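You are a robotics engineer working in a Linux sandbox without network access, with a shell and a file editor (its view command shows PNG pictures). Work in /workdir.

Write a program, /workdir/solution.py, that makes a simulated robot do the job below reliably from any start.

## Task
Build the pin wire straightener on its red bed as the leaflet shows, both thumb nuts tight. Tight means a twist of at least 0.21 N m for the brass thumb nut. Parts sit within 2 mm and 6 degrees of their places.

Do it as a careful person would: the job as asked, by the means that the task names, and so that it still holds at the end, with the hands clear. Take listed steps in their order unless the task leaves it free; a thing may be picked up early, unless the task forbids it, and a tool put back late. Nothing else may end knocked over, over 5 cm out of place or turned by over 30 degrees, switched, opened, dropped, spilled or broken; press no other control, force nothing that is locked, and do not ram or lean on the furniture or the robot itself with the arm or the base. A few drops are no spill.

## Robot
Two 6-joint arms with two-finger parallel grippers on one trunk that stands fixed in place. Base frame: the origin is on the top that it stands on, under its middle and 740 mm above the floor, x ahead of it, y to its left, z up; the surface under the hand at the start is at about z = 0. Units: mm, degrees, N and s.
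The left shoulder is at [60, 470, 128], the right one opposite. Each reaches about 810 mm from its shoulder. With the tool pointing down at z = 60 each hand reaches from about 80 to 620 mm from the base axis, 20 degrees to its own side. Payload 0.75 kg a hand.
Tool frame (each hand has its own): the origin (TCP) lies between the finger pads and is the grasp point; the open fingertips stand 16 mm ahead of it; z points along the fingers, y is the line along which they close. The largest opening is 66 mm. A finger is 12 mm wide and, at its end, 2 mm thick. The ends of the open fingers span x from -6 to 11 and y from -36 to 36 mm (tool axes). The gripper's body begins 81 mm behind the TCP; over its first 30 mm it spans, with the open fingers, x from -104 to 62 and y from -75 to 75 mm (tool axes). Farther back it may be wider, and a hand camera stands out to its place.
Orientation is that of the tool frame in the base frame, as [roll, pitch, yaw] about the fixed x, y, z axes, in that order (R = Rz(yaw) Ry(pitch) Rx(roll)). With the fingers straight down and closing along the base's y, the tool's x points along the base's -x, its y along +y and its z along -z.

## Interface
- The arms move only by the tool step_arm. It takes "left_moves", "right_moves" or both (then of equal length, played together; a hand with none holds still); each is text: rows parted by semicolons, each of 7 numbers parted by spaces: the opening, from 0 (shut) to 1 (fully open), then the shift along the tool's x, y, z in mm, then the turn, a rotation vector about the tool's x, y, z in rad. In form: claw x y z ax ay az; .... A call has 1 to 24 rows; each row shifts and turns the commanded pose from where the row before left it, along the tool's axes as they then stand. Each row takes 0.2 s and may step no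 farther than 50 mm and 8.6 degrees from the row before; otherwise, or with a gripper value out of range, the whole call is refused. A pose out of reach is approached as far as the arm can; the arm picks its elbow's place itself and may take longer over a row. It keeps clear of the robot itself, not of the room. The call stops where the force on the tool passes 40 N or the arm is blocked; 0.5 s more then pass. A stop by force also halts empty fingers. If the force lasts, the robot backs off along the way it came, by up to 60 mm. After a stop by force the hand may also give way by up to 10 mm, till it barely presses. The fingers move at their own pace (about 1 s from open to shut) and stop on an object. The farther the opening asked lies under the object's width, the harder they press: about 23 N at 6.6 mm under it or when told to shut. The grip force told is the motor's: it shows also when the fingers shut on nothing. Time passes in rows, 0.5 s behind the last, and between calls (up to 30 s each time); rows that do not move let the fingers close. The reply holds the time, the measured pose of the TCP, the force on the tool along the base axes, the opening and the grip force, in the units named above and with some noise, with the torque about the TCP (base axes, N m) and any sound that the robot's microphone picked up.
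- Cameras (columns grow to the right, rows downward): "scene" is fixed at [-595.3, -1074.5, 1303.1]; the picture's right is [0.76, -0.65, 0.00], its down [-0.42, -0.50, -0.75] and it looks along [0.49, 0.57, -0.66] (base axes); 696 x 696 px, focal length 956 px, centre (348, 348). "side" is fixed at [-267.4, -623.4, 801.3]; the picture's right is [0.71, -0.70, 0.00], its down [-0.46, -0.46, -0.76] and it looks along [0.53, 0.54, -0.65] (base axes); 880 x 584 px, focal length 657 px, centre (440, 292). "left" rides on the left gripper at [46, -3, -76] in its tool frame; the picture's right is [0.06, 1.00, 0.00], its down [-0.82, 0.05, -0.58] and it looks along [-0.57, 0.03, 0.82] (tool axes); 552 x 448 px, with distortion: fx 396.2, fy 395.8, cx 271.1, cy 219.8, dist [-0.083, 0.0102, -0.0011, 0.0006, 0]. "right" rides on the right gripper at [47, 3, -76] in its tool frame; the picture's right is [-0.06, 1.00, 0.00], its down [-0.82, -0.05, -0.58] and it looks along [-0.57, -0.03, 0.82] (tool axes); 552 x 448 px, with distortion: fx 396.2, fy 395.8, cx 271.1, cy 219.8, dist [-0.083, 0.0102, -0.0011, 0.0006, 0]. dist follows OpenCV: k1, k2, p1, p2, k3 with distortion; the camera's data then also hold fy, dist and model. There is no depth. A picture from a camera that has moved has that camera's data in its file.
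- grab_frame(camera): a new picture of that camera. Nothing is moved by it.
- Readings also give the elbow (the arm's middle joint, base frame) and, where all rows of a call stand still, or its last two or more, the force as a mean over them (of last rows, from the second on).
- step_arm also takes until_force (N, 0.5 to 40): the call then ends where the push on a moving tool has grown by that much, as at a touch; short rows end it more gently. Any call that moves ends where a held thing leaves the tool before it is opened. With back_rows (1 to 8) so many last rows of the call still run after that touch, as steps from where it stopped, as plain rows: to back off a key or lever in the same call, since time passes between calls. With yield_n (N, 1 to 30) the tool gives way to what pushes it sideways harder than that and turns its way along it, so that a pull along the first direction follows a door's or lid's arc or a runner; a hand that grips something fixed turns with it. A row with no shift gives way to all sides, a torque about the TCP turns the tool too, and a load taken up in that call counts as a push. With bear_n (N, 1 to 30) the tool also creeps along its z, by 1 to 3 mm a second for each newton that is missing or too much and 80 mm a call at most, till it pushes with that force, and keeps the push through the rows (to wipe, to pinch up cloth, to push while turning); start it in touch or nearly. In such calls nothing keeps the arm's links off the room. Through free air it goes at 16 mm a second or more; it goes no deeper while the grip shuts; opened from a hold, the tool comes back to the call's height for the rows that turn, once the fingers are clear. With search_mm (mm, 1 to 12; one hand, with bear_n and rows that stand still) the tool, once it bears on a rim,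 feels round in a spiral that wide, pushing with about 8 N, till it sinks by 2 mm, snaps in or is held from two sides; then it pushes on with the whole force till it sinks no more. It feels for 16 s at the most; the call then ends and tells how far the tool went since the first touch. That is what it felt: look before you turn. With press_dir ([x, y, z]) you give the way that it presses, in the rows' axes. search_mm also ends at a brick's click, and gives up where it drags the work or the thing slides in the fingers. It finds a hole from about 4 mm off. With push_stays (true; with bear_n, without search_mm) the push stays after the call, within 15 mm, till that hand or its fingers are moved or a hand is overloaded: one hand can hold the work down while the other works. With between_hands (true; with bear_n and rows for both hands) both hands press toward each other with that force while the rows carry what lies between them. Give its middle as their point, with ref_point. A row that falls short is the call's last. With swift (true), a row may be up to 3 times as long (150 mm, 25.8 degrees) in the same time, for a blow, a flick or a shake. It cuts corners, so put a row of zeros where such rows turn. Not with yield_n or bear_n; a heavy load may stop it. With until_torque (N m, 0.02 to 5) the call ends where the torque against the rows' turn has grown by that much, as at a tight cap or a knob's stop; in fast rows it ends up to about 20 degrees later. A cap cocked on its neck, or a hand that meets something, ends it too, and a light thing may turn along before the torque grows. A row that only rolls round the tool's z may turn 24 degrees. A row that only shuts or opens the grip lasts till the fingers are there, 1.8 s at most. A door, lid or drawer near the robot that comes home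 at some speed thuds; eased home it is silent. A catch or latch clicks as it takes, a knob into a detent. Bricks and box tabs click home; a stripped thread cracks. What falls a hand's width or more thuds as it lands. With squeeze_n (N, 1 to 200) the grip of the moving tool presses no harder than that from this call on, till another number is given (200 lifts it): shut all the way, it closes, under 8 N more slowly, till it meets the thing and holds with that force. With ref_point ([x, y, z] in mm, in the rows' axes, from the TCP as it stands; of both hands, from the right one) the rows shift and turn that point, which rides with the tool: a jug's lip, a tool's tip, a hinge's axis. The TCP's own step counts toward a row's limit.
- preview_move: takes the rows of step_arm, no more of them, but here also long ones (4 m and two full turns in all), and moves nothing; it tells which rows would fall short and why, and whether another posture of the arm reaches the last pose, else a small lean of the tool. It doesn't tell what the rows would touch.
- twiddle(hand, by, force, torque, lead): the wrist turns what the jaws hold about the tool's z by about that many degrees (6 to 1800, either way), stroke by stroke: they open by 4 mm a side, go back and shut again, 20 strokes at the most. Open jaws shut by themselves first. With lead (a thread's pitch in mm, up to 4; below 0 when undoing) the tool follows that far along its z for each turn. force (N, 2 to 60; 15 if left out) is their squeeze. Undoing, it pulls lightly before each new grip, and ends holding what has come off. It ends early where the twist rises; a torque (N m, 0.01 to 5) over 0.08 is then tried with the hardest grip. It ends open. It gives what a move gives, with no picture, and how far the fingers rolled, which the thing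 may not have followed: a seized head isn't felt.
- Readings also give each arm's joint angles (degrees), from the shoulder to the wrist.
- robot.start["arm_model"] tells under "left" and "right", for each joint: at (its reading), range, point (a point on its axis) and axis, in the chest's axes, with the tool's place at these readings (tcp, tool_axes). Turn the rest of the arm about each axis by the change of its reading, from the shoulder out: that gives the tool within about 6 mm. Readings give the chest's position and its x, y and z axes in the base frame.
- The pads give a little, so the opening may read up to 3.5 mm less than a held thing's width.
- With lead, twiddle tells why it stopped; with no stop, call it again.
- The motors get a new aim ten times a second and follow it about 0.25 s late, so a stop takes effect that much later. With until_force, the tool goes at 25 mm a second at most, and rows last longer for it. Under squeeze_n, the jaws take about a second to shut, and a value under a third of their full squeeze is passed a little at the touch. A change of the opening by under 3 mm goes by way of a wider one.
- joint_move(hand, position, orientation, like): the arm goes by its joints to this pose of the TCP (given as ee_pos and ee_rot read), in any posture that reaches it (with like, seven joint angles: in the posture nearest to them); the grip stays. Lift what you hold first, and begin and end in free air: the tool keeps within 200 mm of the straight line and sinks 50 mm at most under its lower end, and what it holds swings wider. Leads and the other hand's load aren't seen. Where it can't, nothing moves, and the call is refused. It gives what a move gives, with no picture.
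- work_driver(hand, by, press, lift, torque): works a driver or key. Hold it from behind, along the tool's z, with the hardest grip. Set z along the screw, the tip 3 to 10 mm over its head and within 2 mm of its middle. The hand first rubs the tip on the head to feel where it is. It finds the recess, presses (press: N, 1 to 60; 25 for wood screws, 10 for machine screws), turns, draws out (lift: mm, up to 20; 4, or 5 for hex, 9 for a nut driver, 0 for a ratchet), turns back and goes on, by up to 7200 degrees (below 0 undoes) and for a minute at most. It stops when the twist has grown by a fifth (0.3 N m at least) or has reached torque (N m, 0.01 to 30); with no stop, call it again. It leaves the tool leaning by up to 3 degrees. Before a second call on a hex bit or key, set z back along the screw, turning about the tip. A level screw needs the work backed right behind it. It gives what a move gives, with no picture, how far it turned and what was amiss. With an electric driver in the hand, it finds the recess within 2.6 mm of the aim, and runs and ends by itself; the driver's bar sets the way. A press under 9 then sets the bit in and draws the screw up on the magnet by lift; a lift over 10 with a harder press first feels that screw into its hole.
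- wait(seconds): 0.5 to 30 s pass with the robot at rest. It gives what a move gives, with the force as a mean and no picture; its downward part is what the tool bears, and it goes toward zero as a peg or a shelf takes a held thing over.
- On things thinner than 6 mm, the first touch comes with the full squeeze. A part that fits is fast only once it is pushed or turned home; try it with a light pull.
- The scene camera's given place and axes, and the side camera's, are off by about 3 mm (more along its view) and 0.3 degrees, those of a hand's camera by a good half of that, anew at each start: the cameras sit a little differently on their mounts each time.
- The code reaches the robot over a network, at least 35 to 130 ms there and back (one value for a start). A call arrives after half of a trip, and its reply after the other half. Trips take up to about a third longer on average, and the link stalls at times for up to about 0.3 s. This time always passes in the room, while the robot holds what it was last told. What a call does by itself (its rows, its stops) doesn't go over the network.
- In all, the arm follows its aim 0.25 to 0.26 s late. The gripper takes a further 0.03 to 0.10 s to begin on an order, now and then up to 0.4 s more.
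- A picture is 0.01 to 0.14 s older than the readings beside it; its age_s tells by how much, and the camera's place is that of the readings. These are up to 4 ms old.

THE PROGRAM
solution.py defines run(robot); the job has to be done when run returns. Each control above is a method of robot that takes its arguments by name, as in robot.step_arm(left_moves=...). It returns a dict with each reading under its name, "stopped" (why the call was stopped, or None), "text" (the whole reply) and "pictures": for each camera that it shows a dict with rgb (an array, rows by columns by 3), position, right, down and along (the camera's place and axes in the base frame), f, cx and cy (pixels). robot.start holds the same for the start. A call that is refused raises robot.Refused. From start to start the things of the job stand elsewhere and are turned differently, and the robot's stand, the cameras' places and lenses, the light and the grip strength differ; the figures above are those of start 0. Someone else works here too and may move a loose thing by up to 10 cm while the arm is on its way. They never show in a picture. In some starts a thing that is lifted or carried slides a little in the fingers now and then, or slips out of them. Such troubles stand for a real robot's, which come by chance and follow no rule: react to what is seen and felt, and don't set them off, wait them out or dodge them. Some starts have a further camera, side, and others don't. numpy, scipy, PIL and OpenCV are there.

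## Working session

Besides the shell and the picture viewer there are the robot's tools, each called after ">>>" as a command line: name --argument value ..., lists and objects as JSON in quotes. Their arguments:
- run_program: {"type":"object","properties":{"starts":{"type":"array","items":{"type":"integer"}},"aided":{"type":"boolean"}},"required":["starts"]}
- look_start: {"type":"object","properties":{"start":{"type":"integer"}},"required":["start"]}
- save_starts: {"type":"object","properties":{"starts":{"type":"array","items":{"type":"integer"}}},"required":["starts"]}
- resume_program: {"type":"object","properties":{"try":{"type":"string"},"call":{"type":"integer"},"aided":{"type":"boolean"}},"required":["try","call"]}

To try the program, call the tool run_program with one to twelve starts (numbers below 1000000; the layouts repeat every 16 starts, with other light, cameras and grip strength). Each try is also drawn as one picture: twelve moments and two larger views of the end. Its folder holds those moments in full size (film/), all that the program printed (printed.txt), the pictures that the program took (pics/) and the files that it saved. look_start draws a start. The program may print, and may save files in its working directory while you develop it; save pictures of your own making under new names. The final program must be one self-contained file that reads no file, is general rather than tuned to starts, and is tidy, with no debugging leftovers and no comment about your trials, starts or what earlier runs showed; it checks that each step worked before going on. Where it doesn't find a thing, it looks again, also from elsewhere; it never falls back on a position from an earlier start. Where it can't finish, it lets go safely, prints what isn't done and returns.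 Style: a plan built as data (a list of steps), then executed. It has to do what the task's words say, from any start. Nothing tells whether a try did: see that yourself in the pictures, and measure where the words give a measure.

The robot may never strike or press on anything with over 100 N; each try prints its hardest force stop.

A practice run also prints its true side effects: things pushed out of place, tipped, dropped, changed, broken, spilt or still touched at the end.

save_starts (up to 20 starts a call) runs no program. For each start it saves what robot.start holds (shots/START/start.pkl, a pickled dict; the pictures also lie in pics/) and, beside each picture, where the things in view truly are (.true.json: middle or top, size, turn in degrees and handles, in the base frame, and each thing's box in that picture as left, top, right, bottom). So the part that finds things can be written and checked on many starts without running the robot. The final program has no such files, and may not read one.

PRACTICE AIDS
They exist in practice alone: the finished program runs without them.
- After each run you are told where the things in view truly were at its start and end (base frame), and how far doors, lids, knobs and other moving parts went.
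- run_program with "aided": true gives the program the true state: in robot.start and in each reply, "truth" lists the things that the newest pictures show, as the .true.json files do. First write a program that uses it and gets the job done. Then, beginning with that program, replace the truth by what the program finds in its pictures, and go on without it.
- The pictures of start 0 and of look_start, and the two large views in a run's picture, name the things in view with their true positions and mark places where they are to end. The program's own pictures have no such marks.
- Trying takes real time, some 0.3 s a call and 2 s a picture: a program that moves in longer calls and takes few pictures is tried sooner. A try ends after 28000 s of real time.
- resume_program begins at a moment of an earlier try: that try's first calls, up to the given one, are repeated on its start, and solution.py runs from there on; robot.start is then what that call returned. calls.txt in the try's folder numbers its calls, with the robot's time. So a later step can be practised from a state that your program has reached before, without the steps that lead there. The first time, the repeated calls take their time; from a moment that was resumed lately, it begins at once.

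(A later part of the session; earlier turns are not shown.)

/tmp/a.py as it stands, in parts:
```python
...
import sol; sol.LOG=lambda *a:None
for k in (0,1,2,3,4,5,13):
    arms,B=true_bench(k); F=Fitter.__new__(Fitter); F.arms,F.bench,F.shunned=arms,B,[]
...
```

View /workdir/v/a.png

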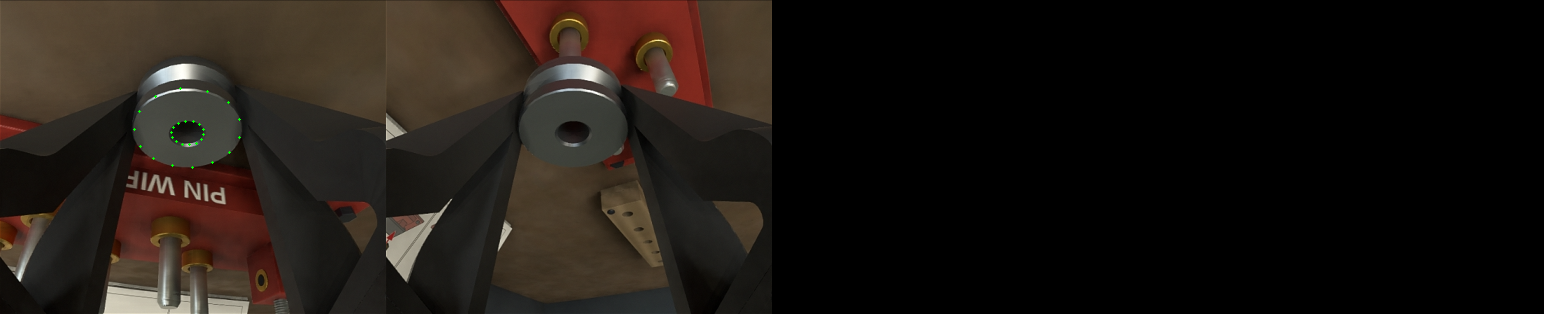

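```bash
cd /workdir && sed -i 's/for k in (0,1,2,3,4,5,13):/for k in ():/; s/617,640/662,690/' /tmp/a.py && python3 /tmp/a.py
```

```text
664 11 [([246.0, -203.0, 20.0], [-0.01, -0.0], np.float64(1.0)), ([326.0, -58.0, 39.0], [-0.21, -0.04], np.float64(1.0)), ([133.0, -75.0, 42.0], [-0.12, -0.03], np.float64(0.88)), ([413.0, -317.0, 46.0], [0.02, -0.13], np.float64(0.51)), ([385.0, -312.0, 26.0], [0.18, 0.01], np.float64(0.58)), ([425.0, -238.0, 14.0], [-0.28, 0.02], np.float64(0.51)), ([383.0, -246.0, 38.0], [0.2, -0.02], np.float64(0.54)), ([354.0, 6.0, 51.0], [-0.06, 0.13], np.float64(0.51))] 3.4
667 4 [([245.0, -203.0, 19.0], [-0.16, 0.26], np.float64(0.96)), ([327.0, -58.0, 41.0], [-0.34, -0.63], np.float64(0.96)), ([343.0, -10.0, 82.0], [0.46, 0.01], np.float64(0.52))] 1.3
670 7 [([246.0, -203.0, 19.0], [-0.03, -0.03], np.float64(1.0)), ([326.0, -57.0, 41.0], [-0.26, -0.1], np.float64(0.99)), ([354.0, 24.0, 34.0], [0.04, 0.41], np.float64(0.54)), ([420.0, -228.0, 31.0], [0.38, -0.24], np.float64(0.52)), ([566.0, 145.0, 45.0], [-0.38, -0.08], np.float64(0.53))] 2.1
673 6 [([324.0, -65.0, 50.0], [-0.29, -0.05], np.float64(0.93)), ([245.0, -204.0, 17.0], [0.17, -0.48], np.float64(0.86)), ([413.0, -286.0, 40.0], [0.02, 0.23], np.float64(0.54)), ([344.0, -25.0, 82.0], [-0.24, -0.54], np.float64(0.54))] 2.0
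676 2 [([325.0, -58.0, 45.0], [-0.29, 0.01], np.float64(0.97)), ([348.0, -3.0, 74.0], [-0.52, -0.03], np.float64(0.58))] 0.8
679 9 [([339.0, -412.0, 18.0], [0.02, -0.01], np.float64(0.98)), ([426.0, -342.0, 15.0], [-0.02, 0.03], np.float64(0.54)), ([390.0, -312.0, 13.0], [-0.22, 0.02], np.float64(0.6)), ([419.0, -232.0, 32.0], [0.17, -0.0], np.float64(0.57))] 3.3
684 2 [([579.0, 66.0, 38.0], [0.28, 0.04], np.float64(0.53))] 0.9
688 0 [] 0.2
[326.32 -57.82  42.35] [-0.27 -0.08  0.96] 16.423995033096645 0.9866071428571429
[326.33 -57.71  42.47] [-0.26 -0.08  0.96] 15.891905776275143 1.0
[326.33 -57.87  42.06] [-0.27 -0.09  0.96] 16.585125179862505 0.9553571428571429
[325.91 -57.63  42.27] [-0.26 -0.07  0.96] 15.585910815188504 0.9866071428571429
```

View /workdir/v/a.png

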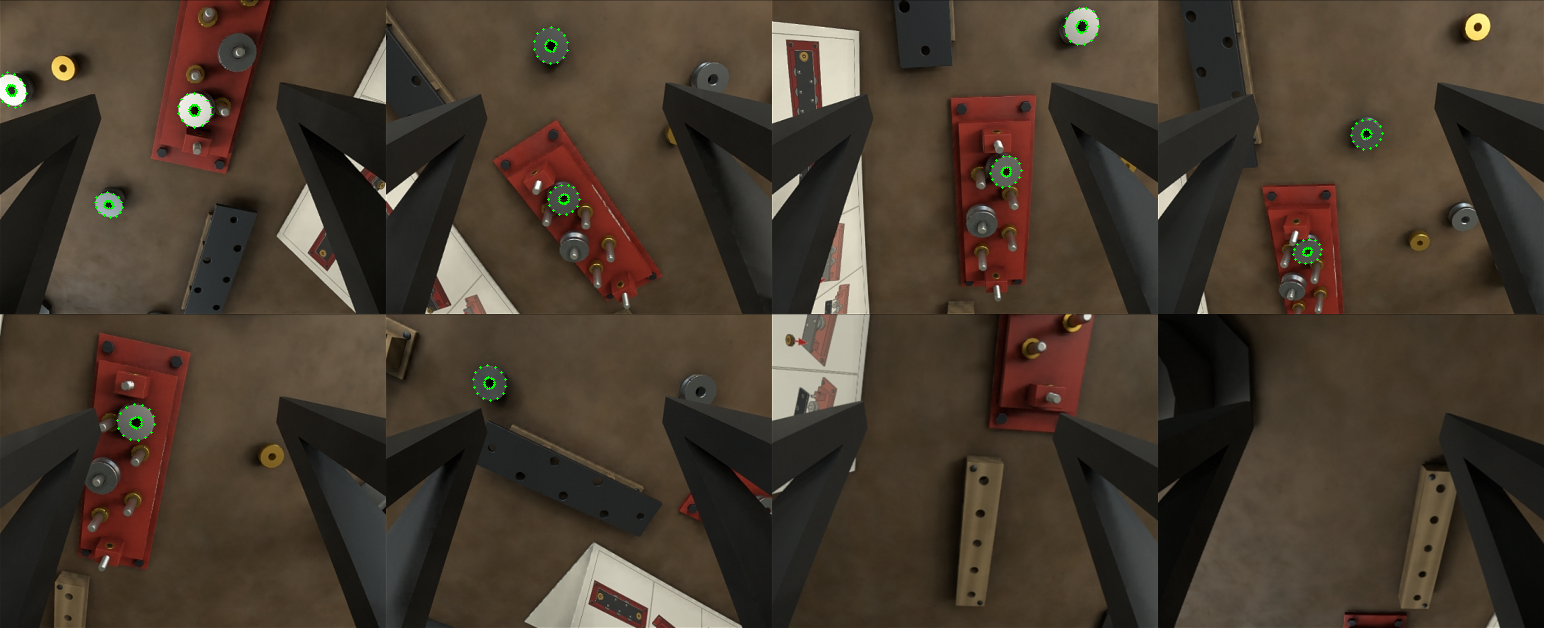

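```bash
cd /workdir && wc -l src/*.py dev/*.py && cat build.sh
```

```text
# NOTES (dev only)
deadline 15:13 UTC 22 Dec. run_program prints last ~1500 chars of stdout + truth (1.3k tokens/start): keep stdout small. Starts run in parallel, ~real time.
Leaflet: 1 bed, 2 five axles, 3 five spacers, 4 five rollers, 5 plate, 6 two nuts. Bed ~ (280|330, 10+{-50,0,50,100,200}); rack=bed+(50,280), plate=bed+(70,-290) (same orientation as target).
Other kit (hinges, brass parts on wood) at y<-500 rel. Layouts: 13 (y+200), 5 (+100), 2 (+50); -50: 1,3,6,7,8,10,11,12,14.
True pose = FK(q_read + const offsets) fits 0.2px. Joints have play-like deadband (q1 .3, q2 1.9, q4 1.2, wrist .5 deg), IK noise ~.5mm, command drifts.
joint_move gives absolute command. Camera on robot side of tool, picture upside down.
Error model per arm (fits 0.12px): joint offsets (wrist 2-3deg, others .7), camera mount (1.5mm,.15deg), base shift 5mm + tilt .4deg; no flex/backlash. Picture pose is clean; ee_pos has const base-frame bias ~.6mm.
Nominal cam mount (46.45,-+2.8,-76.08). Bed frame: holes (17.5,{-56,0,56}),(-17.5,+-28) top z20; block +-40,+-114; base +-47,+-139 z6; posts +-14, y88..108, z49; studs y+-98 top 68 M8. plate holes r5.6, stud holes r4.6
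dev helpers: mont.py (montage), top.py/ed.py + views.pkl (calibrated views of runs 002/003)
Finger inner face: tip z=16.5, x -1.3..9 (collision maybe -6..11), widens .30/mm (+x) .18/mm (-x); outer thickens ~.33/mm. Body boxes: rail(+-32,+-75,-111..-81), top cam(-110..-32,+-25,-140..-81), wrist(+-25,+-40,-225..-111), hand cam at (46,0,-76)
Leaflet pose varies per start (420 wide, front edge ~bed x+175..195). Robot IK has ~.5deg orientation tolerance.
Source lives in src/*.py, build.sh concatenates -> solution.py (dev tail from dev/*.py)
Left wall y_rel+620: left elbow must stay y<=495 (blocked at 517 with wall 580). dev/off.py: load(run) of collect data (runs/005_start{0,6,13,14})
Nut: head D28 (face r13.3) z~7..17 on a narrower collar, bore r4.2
files >40MB are lost on restart. dev/harness.py (LOG, keep_view, checkpoint/restore), build: ./build.sh dev/harness.py dev/t_all.py
   150 src/10_core.py
   138 src/15_view.py
   227 src/20_arm.py
   241 src/35_find.py
    65 src/37_calib.py
   223 src/40_bench.py
   282 src/50_survey.py
   419 src/60_build.py
    35 dev/collect.py
    44 dev/harness.py
    58 dev/off.py
    15 dev/plantest.py
    17 dev/plot.py
    14 dev/show.py
    19 dev/slides.py
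    16 dev/t_all.py
    15 dev/t_ik.py
    11 dev/t_resume.py
    42 dev/t_servo.py
     8 dev/t_survey.py
  2039 total
#!/bin/bash
cd /workdir; cat src/*.py "$@" > solution.py; python3 -m py_compile solution.py; cp solution.py sol.py
```

```bash
cd /workdir && cat src/10_core.py src/15_view.py src/20_arm.py
```

```text
"""Build the pin wire straightener on its red bed.

The arms' readings are some millimetres and degrees off, so each arm is first calibrated
with its hand camera against the five holes of the bare bed.  Every part is then looked at
just before it is taken, measured again in the fingers, steered over its place by feedback
on the readings, and looked at once more when it has been let go.

Units are mm and degrees.  Poses are 4 x 4 matrices in the base frame.
"""
import itertools
from dataclasses import dataclass

import cv2
import numpy as np
from scipy.optimize import least_squares
from scipy.spatial.transform import Rotation

# ---------------------------------------------------------------------------------------
# The kit.  Places are given in the bed's frame, whose origin is on the table under its middle.
# ---------------------------------------------------------------------------------------

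HOLES = np.array([(17.5, -56), (-17.5, -28), (17.5, 0), (-17.5, 28), (17.5, 56)])
STUDS = np.array([(0.0, -98), (0.0, 98)])
HOLE_RADIUS, HOLE_FLOOR, BED_TOP = 5.1, 6.0, 20.0
POST_TOP, THREAD_START, STUD_TOP = 48.0, 61.5, 68.0
PLATE_HOLES, PLATE_BORES = np.vstack([HOLES, STUDS]), [5.6] * 5 + [4.6] * 2
RACK_SLOTS = np.array([(0.0, y) for y in (-84, -42, 0, 42, 84)])
RACK_FLOOR, RACK_TOP, STAND_TOP = 8.0, 26.0, 18.0
LEAFLET_WIDTH, LEAFLET_HEIGHT, LEAFLET_SETBACK, LEAFLET_DEPTH = 420.0, 273.0, 130.0, 195.0
# The share of the table that belongs to this kit: beyond it are walls and another kit.
WORK_DEPTH, WORK_LEFT, WORK_RIGHT = 400.0, 610.0, -520.0


@dataclass(frozen=True)
class Kind:
    """A kind of part.  A part's frame has its origin in the middle of its top face."""
    name: str
    count: int
    width: float
    length: float
    height: float
    grip: float  # how far under the top face the fingertips hold it
    face: float = 0.0  # radius of the top face of a round part
    bore: float = 0.0
    brass: bool = False


AXLE = Kind("axle", 5, 10, 10, 52, grip=22, face=3.7)
SPACER = Kind("spacer", 5, 19, 19, 9, grip=8, face=9.4, bore=5.5, brass=True)
ROLLER = Kind("roller", 5, 36, 36, 18, grip=17, face=17.8, bore=5.5)
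PLATE = Kind("bridge plate", 1, 54, 228, 6, grip=6.5)
NUT = Kind("thumb nut", 2, 28, 28, 17, grip=11, face=13.3, bore=4.2, brass=True)
RINGS = (SPACER, ROLLER, NUT)


@dataclass(eq=False)
class Part:
    kind: Kind
    pose: np.ndarray
    quality: float = 1.0
    built: bool = False

    @property
    def place(self):
        return self.pose[:3, 3]

    @property
    def tumbled(self):
        """Whether a ring lies otherwise than flat on the table."""
        return self.kind in RINGS and (self.pose[2, 2] < 0.997 or abs(self.place[2] - self.kind.height) > 3)


class Trouble(Exception):
    """An attempt went wrong; the step may be tried again."""


# ---------------------------------------------------------------------------------------
# Geometry
# ---------------------------------------------------------------------------------------

UP = np.array([0.0, 0.0, 1.0])


def turn(axis, degrees):
    """Pose(s) turned about one coordinate axis."""
    angle = np.radians(degrees)
    i = "xyz".index(axis)
    j, k = (i + 1) % 3, (i + 2) % 3
    pose = np.zeros(np.shape(angle) + (4, 4))
    pose[..., i, i] = pose[..., 3, 3] = 1
    pose[..., j, j] = pose[..., k, k] = np.cos(angle)
    pose[..., k, j], pose[..., j, k] = np.sin(angle), -np.sin(angle)
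    return pose


def shift(offset):
    """Pose(s) shifted by an offset."""
    offset = np.asarray(offset, float)
    pose = np.tile(np.eye(4), offset.shape[:-1] + (1, 1))
    pose[..., :3, 3] = offset
    return pose


def nudge(offset, degrees):
    """A pose from an offset and a rotation vector."""
    pose = shift(offset)
    pose[:3, :3] = Rotation.from_rotvec(np.radians(degrees)).as_matrix()
    return pose


def flat_pose(x, y, yaw):
    return shift([x, y, 0]) @ turn("z", yaw)


def inverse(pose):
    return np.linalg.inv(pose)


def apply(pose, points):
    """Points carried by one pose, or by each of several."""
    points = np.asarray(points, float)
    origin = pose[..., :3, 3] if points.ndim == 1 else pose[..., None, :3, 3]
    return points @ np.swapaxes(pose[..., :3, :3], -1, -2) + origin


def at_height(xy, z):
    xy = np.asarray(xy, float)[..., :2]
    return np.concatenate([xy, np.full(xy.shape[:-1] + (1,), float(z))], axis=-1)


def norm(vectors):
    return np.linalg.norm(vectors, axis=-1)


def angle_of(pose):
    """How far a pose is turned, in degrees."""
    cosine = (np.trace(pose[..., :3, :3], axis1=-2, axis2=-1) - 1) / 2
    return np.degrees(np.arccos(np.clip(cosine, -1, 1)))


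def yaw_of(pose):
    return np.degrees(np.arctan2(pose[1, 0], pose[0, 0]))


def tool_pose(place, yaw, lean=0.0, point=(0, 0, 0)):
    """The tool pointing down, leaning towards the heading `yaw`, with its `point` at `place`."""
    attitude = turn("z", yaw) @ turn("y", 180 - np.asarray(lean, float))
    return shift(place) @ attitude @ shift(-np.asarray(point, float))


# ---------------------------------------------------------------------------------------
# Pictures
# ---------------------------------------------------------------------------------------

FINGER_TIP = 16.5


def camera_pose(picture):
    pose = shift(picture["position"])
    axes = np.column_stack([picture["right"], picture["down"], picture["along"]])
    pose[:3, :3] = Rotation.from_matrix(axes).as_matrix()
    return pose


def finger_points(opening, back, end=(-2.5, 9.5)):
    """Points on both fingers' outlines, at these distances behind their tips (tool frame)."""
    back = np.asarray(back, float)
    flare = np.minimum(back, 62)
    low, high, thick = np.minimum(end[0], -2.5 - 0.18 * flare), np.maximum(end[1], 9.5 + 0.3 * flare), 2.5 + 0.33 * flare
    points = [np.column_stack([low + across * (high - low), opening / 2 + deep * thick, FINGER_TIP - back])
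              for across in np.linspace(0, 1, 4) for deep in (0, 1)]
    return np.array([np.vstack(points) * [1, sign, 1] for sign in (1, -1)])


class View:
    """A picture with its camera.  A hand camera's pose follows its arm's calibration."""

    def __init__(self, picture, arm=None, q=None, opening=None):
        self.picture, self.arm, self.q, self.opening = picture, arm, q, opening
        self.image = cv2.GaussianBlur(picture["rgb"], (0, 0), 0.6)
        self.focal = np.array([picture["f"], picture.get("fy", picture["f"])])
        self.centre = np.array([picture["cx"], picture["cy"]])
        self.distortion = np.array(picture.get("dist", np.zeros(5)), float)
        self.clear = np.full(self.image.shape[:2], 255, np.uint8)
        self.update()

    def update(self):
        if self.arm is None:
            self.pose = camera_pose(self.picture)
            return
        self.tool = self.arm.pose_at(self.q)
        self.pose = self.tool @ self.arm.camera_in_tool()
        self.clear[:] = 255
        for finger in finger_points(self.opening, [0, 25, 50, 62]):
            local = apply(inverse(self.arm.camera_in_tool()), finger)
            outline = cv2.convexHull(self.pixels(local).astype(np.int32))
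            cv2.fillConvexPoly(self.clear, outline, 0)
            cv2.polylines(self.clear, [outline], True, 0, 7)

    def pixels(self, local):
        """Pixels of points in the camera's frame."""
        xy = local[..., :2] / np.maximum(local[..., 2:], 1.0)
        x, y = np.moveaxis(xy, -1, 0)
        k1, k2, p1, p2, _ = self.distortion
        r2 = np.minimum(x * x + y * y, 2.0)
        skew = np.stack([2 * p1 * x * y + p2 * (r2 + 2 * x * x), p1 * (r2 + 2 * y * y) + 2 * p2 * x * y], axis=-1)
        return (xy * (1 + k1 * r2 + k2 * r2 * r2)[..., None] + np.clip(skew, -0.01, 0.01)) * self.focal + self.centre

    def project(self, points):
        return self.pixels((points - self.pose[:3, 3]) @ self.pose[:3, :3])

    def on_level(self, pixels, z):
        """Where the rays of pixels meet the height z."""
        flat = (np.reshape(pixels, (-1, 1, 2)) - self.centre) / self.focal
        flat = cv2.undistortPoints(flat, np.eye(3), self.distortion).reshape(-1, 2)
        rays = at_height(flat, 1) @ self.pose[:3, :3].T
        return self.pose[:3, 3] + rays * ((z - self.pose[2, 3]) / np.minimum(rays[:, 2:], -1e-3))

    def sample(self, pixels, image=None):
        """Colours at pixels, and whether each is in the picture and clear of the fingers."""
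        image = self.image.astype(np.float32) if image is None else image
        shape = np.shape(pixels)[:-1]
        grid = np.clip(np.reshape(pixels, (shape[0], -1, 2)), -9, 9999).astype(np.float32)
        colours = cv2.remap(image, grid, None, cv2.INTER_LINEAR)
        seen = cv2.remap(self.clear, grid, None, cv2.INTER_LINEAR) == 255
        return colours.reshape(shape + image.shape[2:]), seen.reshape(shape)

    def shows(self, poses, points):
        """How well this camera would show each point from each of some poses, from 0 to 1."""
        local = apply(inverse(poses), points)
        _, seen = self.sample(self.pixels(local), self.clear)
        return seen * (local[..., 2] > 50) * np.clip((520 - norm(local)) / 170, 0, 1)

    def colours(self, points):
        return self.sample(self.project(points))


def is_red(colours):
    red, green, blue = np.moveaxis(colours.astype(np.float32), -1, 0)
    return (red > 1.75 * green) & (red > 1.75 * blue) & (red > 35)


def circle(radius, z=0.0, count=48):
    """An outline: points on a level circle, and a second point just beyond each."""
    angles = np.linspace(0, 2 * np.pi, count, endpoint=False) + np.array([[0], [0.01]])
    return np.stack([radius * np.cos(angles), radius * np.sin(angles), np.full_like(angles, z)], axis=-1)


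def find_edges(view, outline, reach):
    """The strongest edge within `reach` pixels across each point of an outline."""
    pixels, beyond = view.project(outline)
    normals = (beyond - pixels)[:, ::-1] * [1, -1]
    normals /= norm(normals)[:, None] + 1e-12
    offsets = np.arange(-reach - 1, reach + 1.01, 0.5)
    colours, seen = view.sample(pixels[:, None] + offsets[:, None] * normals[:, None])
    slope = norm(colours[:, 2:] - colours[:, :-2])
    peak, rows = slope[:, 1:-1].argmax(axis=1) + 1, np.arange(len(pixels))
    before, top, after = (slope[rows, peak + i] for i in (-1, 0, 1))
    offset = offsets[peak + 1] + 0.25 * (before - after) / np.minimum(before - 2 * top + after, -1e-6)
    seen = seen.all(axis=1)
    return pixels + offset[:, None] * normals, normals, seen & (top > 3) & (top >= np.maximum(before, after)), seen


def fit_outline(views, outline_at, guess, spread, reaches=(5, 3, 2)):
    """Fit the parameters of an outline to the edges in some views.

    Gives the parameters and the share of the visible outline that lies on an edge.
    """
    guess = best = np.array(guess, float)
    for reach in reaches:
        edges = [find_edges(view, outline_at(best), reach) for view in views]

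        def misses(values):
            points = outline_at(values)[0]
            return np.concatenate([((view.project(points) - pixels) * normals).sum(axis=1)[found]
                                   for view, (pixels, normals, found, _) in zip(views, edges)])

        for _ in range(3):
            miss = misses(best)
            slopes = np.column_stack([(misses(best + step) - miss) / 1e-3 for step in np.diag(spread) * 1e-3])
            weights = 1 / (1 + (miss / (0.25 * reach)) ** 2) ** 2
            hessian = (slopes.T * weights) @ slopes + np.eye(len(best))
            best = best - spread * np.linalg.solve(hessian, slopes.T @ (weights * miss) + (best - guess) / spread)
    visible = sum(seen.sum() for *_, seen in edges)
    scale = views[0].focal[0] / norm(outline_at(best)[0].mean(axis=0) - views[0].pose[:3, 3])
    return best, (np.abs(misses(best)) < max(0.9, 0.45 * scale)).sum() / max(visible, 0.4 * len(edges[0][3]))


# ---------------------------------------------------------------------------------------
# An arm
# ---------------------------------------------------------------------------------------

FULL_OPENING = 66.0
JOINT_LOW = np.array([-170, -88, 14, -85, 12, -168])
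JOINT_HIGH = np.array([170, 78, 162, 85, 122, 168])
# How far each joint rests from its aim after turning forward, and after turning back.
LAG_FORWARD = np.array([-0.15, -0.25, -0.55, -0.2, -0.25, -0.2])
LAG_BACK = np.array([0.15, 1.45, 0.6, 0.2, 0.25, 0.2])
STIFFNESS = 2.0  # N per mm that the aim lies under what the tool touches
# What calibration may find: joint offsets, camera shift and turn, base shift and tilt.
ERROR_SPREAD = np.array([1.0] * 3 + [3.0] * 3 + [1.5] * 3 + [0.15] * 3 + [5.0] * 3 + [0.4] * 2)


class Arm:
    """Kinematics, calibration and motion of one arm.

    Joint angles are those of the ideal linkage that gives the read pose.  The methods take and
    give true poses: the read ones corrected by the calibration in `errors`.
    """

    def __init__(self, robot, hand):
        self.robot, self.hand = robot, hand
        self.side = 1 if hand == "left" else -1
        model = robot.start["arm_model"][hand]
        points = np.array(model["point"])
        self.shoulder = points[1] + robot.start["chest position"]
        self.links = norm(np.diff([points[1], points[3], points[5], model["tcp"]], axis=0))
        self.errors = np.zeros(len(ERROR_SPREAD))
        self.opening = FULL_OPENING
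        self.held = None
        self.biases = [np.zeros(3)]
        self.lag = (LAG_FORWARD + LAG_BACK) / 2
        self.reply = robot.start
        picture = robot.start["pictures"][hand]
        self.mount = inverse(self._read_pose()) @ camera_pose(picture)
        self.mount[:3, 3] = 46.45, -2.8 * self.side, -76.1
        self.biases = [(camera_pose(picture) @ inverse(self.mount) - self._read_pose())[:3, 3]]
        self.q = self._solve(self._read_pose())

    # Kinematics

    def frames(self, q):
        """The ideal linkage's elbow, wrist and tool poses."""
        a, b, c, d, e, f = np.moveaxis(q, -1, 0)
        upper, fore, hand = (shift(UP * length) for length in self.links)
        elbow = shift(self.shoulder) @ turn("z", a) @ turn("y", b) @ upper
        wrist = elbow @ turn("y", c) @ fore
        return elbow, wrist, wrist @ turn("z", d) @ turn("y", e) @ turn("z", f) @ hand

    def _solve(self, pose):
        """The ideal linkage's joint angles, elbow up; NaN well beyond its reach."""
        upper, fore, hand = self.links
        x, y, z = np.moveaxis(apply(pose, -UP * hand) - self.shoulder, -1, 0)
        cosine = (x * x + y * y + z * z - upper ** 2 - fore ** 2) / (2 * upper * fore)
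        c = np.where(cosine < 1.02, np.arccos(np.clip(cosine, -1, 1)), np.nan)
        b = np.arctan2(np.hypot(x, y), z) - np.arctan2(fore * np.sin(c), upper + fore * np.cos(c))
        a, b, c = np.degrees([np.arctan2(y, x), b, c])
        w = turn("y", -b - c) @ turn("z", -a) @ pose
        wrist = np.degrees([np.arctan2(w[..., 1, 2], w[..., 0, 2]),
                            np.arctan2(np.hypot(w[..., 0, 2], w[..., 1, 2]), w[..., 2, 2]),
                            np.arctan2(w[..., 2, 1], -w[..., 2, 0])])
        return np.stack([a, b, c, *wrist], axis=-1)

    def _base(self, errors):
        return nudge(self.shoulder + errors[12:15], [*errors[15:], 0]) @ shift(-self.shoulder)

    def pose_at(self, q, errors=None):
        errors = self.errors if errors is None else errors
        return self._base(errors) @ self.frames(q + errors[:6])[2]

    def camera_in_tool(self, errors=None):
        errors = self.errors if errors is None else errors
        return shift(errors[6:9]) @ self.mount @ nudge([0, 0, 0], errors[9:12])

    def joints_for(self, pose):
        return self._solve(inverse(self._base(self.errors)) @ pose) - self.errors[:6]

    def reaches(self, pose, spare=0.0):
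        q = self.joints_for(pose)
        return np.all((q > JOINT_LOW + spare) & (q < JOINT_HIGH - spare), axis=-1)

    def heading_to(self, place):
        offset = np.asarray(place)[:2] - self.shoulder[:2]
        return np.degrees(np.arctan2(offset[1], offset[0]))

    # Readings

    def _read_pose(self):
        pose = shift(self.reply[self.hand + "_ee_pos"] + np.mean(self.biases, axis=0))
        pose[:3, :3] = Rotation.from_euler("xyz", self.reply[self.hand + "_ee_rot"], degrees=True).as_matrix()
        return pose

    @property
    def pose(self):
        return self.pose_at(self.q)

    @property
    def width(self):
        return self.reply[self.hand + "_grip_width"]

    @property
    def push(self):
        """The upward force on the tool, which the joints' friction hardly blurs."""
        return self.reply[self.hand + "_contact_force"][2]

    @property
    def twist(self):
        """The torque that holds the tool back from turning clockwise, in N m."""
        return self.reply[self.hand + "_ft_torque"][2]

    def _take_reply(self, reply, aims):
        """Note the readings, and where in its play each joint now rests."""
        self.reply = reply
        before, self.q = self.q, self._solve(self._read_pose())
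        steps = np.diff(np.vstack([before - self.lag, aims]), axis=0)
        expected, travel = self.lag, 0
        for step in steps:
            last, expected = expected, np.clip(expected - step, LAG_FORWARD, LAG_BACK)
            travel = travel + np.abs(step + expected - last)
        moved, asked = self.q - before, steps.sum(axis=0)
        lag = np.clip(self.q - aims[-1], LAG_FORWARD, LAG_BACK)
        lag = np.where((moved > 0.2) & (asked > 0), LAG_FORWARD, lag)
        lag = np.where((moved < -0.2) & (asked < 0), LAG_BACK, lag)
        self.lag = np.where((travel > 2) & (not reply["stopped"]), expected, lag)
        TRACE(self, before, aims[-1])

    def look(self):
        """A picture taken at rest."""
        self.rest()
        picture = self.robot.grab_frame(camera=self.hand)["pictures"][self.hand]
        return View(picture, self, self._solve(camera_pose(picture) @ inverse(self.mount)), self.width)

    def learn_bias(self, view):
        """The position reading has a constant bias that the camera's data do not have."""
        self.biases.append(self.frames(view.q)[2][:3, 3] - self.reply[self.hand + "_ee_pos"])

    # Motion

    def _rows(self, aims):
        poses = self.frames(np.vstack([self.q - self.lag, aims]))[2]
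        steps = inverse(poses[:-1]) @ poses[1:]
        turns = Rotation.from_matrix(steps[:, :3, :3]).as_rotvec()
        rows = np.column_stack([np.full(len(steps), self.opening / FULL_OPENING), steps[:, :3, 3], turns])
        return {self.hand + "_moves": ";".join(" ".join(f"{v:.5f}" for v in row) for row in rows)}

    def send(self, aims, **options):
        """Lead the aim through a list of joint angles."""
        aims = np.array(aims)
        if not np.isfinite(aims).all():
            raise Trouble("a pose is out of reach")
        for chunk in np.array_split(aims, -(-len(aims) // 24)):
            try:
                reply = self.robot.step_arm(**self._rows(chunk), **options)
            except self.robot.Refused as refusal:
                raise Trouble(f"a move was refused ({refusal})") from refusal
            self._take_reply(reply, chunk)
            if self.reply["stopped"]:
                break
        return self.reply

    def rest(self, rows=1, **options):
        return self.send([self.q - self.lag] * rows, **options)

    def set_opening(self, opening, rows=1, **options):
        self.opening = float(np.clip(opening, 0, FULL_OPENING))
        return self.rest(rows, **options)

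    def _aim_for(self, goal, heading):
        """The aim that brings the joints to `goal` when they arrive turning the way of `heading`."""
        edge = np.where(heading > 0, LAG_FORWARD, LAG_BACK)
        return goal - self.lag - (edge - self.lag) * np.clip(np.abs(heading) / 0.12, 0, 1)

    def follow(self, path, pace=40.0, **options):
        """Move along a dense path of joint angles that starts at the present ones, easing in and out."""
        poses = self.frames(path)[2]
        steps = inverse(poses[:-1]) @ poses[1:]
        effort = np.append(0, np.cumsum(np.maximum(norm(steps[:, :3, 3]) / pace, angle_of(steps) / 6.5) + 1e-9))
        count = int(np.ceil(effort[-1])) + (2 if effort[-1] > 0.5 else 0)
        speed = np.minimum(1, np.minimum(np.arange(1, count + 1), np.arange(count, 0, -1)) / 3)
        along = np.cumsum(speed) / speed.sum() * effort[-1]
        goals = np.column_stack([np.interp(along, effort, joint) for joint in path.T])
        lead = self._aim_for(path[-1], path[-1] - path[int(0.7 * (len(path) - 1))]) - path[-1]
        blend = np.minimum(1, np.arange(1, count + 1) / min(count, 3))[:, None]
        return self.send(goals - self.lag * (1 - blend) + lead * blend, **options)

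    def line_to(self, pose):
        """Joint angles along the straight line to a pose."""
        start, share = self.pose, np.linspace(0, 1, 12)[:, None]
        poses = shift(start[:3, 3] + share * (pose[:3, 3] - start[:3, 3]))
        spin = Rotation.from_matrix(pose[:3, :3] @ start[:3, :3].T).as_rotvec()
        poses[:, :3, :3] = Rotation.from_rotvec(share * spin).as_matrix() @ start[:3, :3]
        path = self.joints_for(poses)
        if not np.all(np.abs(np.diff(path, axis=0)) < 45):
            raise Trouble("a pose is out of reach")
        return path

    def move(self, pose, pace=20.0, **options):
        return self.follow(self.line_to(pose), pace, **options)

    def steer(self, pose):
        """One small step towards a pose that takes up most of the play of each joint that has to reverse."""
        goal = self.joints_for(pose)
        self.send([0.6 * self._aim_for(goal, goal - self.q) + 0.4 * (goal - self.lag)])

    def ease(self):
        """Raise the aim by as much as makes the tool press on what is under it."""
        if self.push > 4:
            self.send([self.joints_for(shift(UP * self.push / STIFFNESS) @ self.pose) - self.lag])

    def retreat(self, pose):
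        """Move to a pose, and make sure that the tool has risen that far."""
        for _ in range(3):
            self.move(pose, 10)
            if self.pose[2, 3] > pose[2, 3] - 10:
                break

    def lift(self, rise):
        self.retreat(shift(UP * rise) @ self.pose)

    def roll(self, degrees, pace, **options):
        """Turn the last joint alone; clockwise from above is positive."""
        shares = np.linspace(0, 1, 1 + int(np.ceil(abs(degrees) / pace + 1e-6)))[1:, None]
        return self.send(self.q - self.lag + shares * [0, 0, 0, 0, 0, degrees], **options)
```

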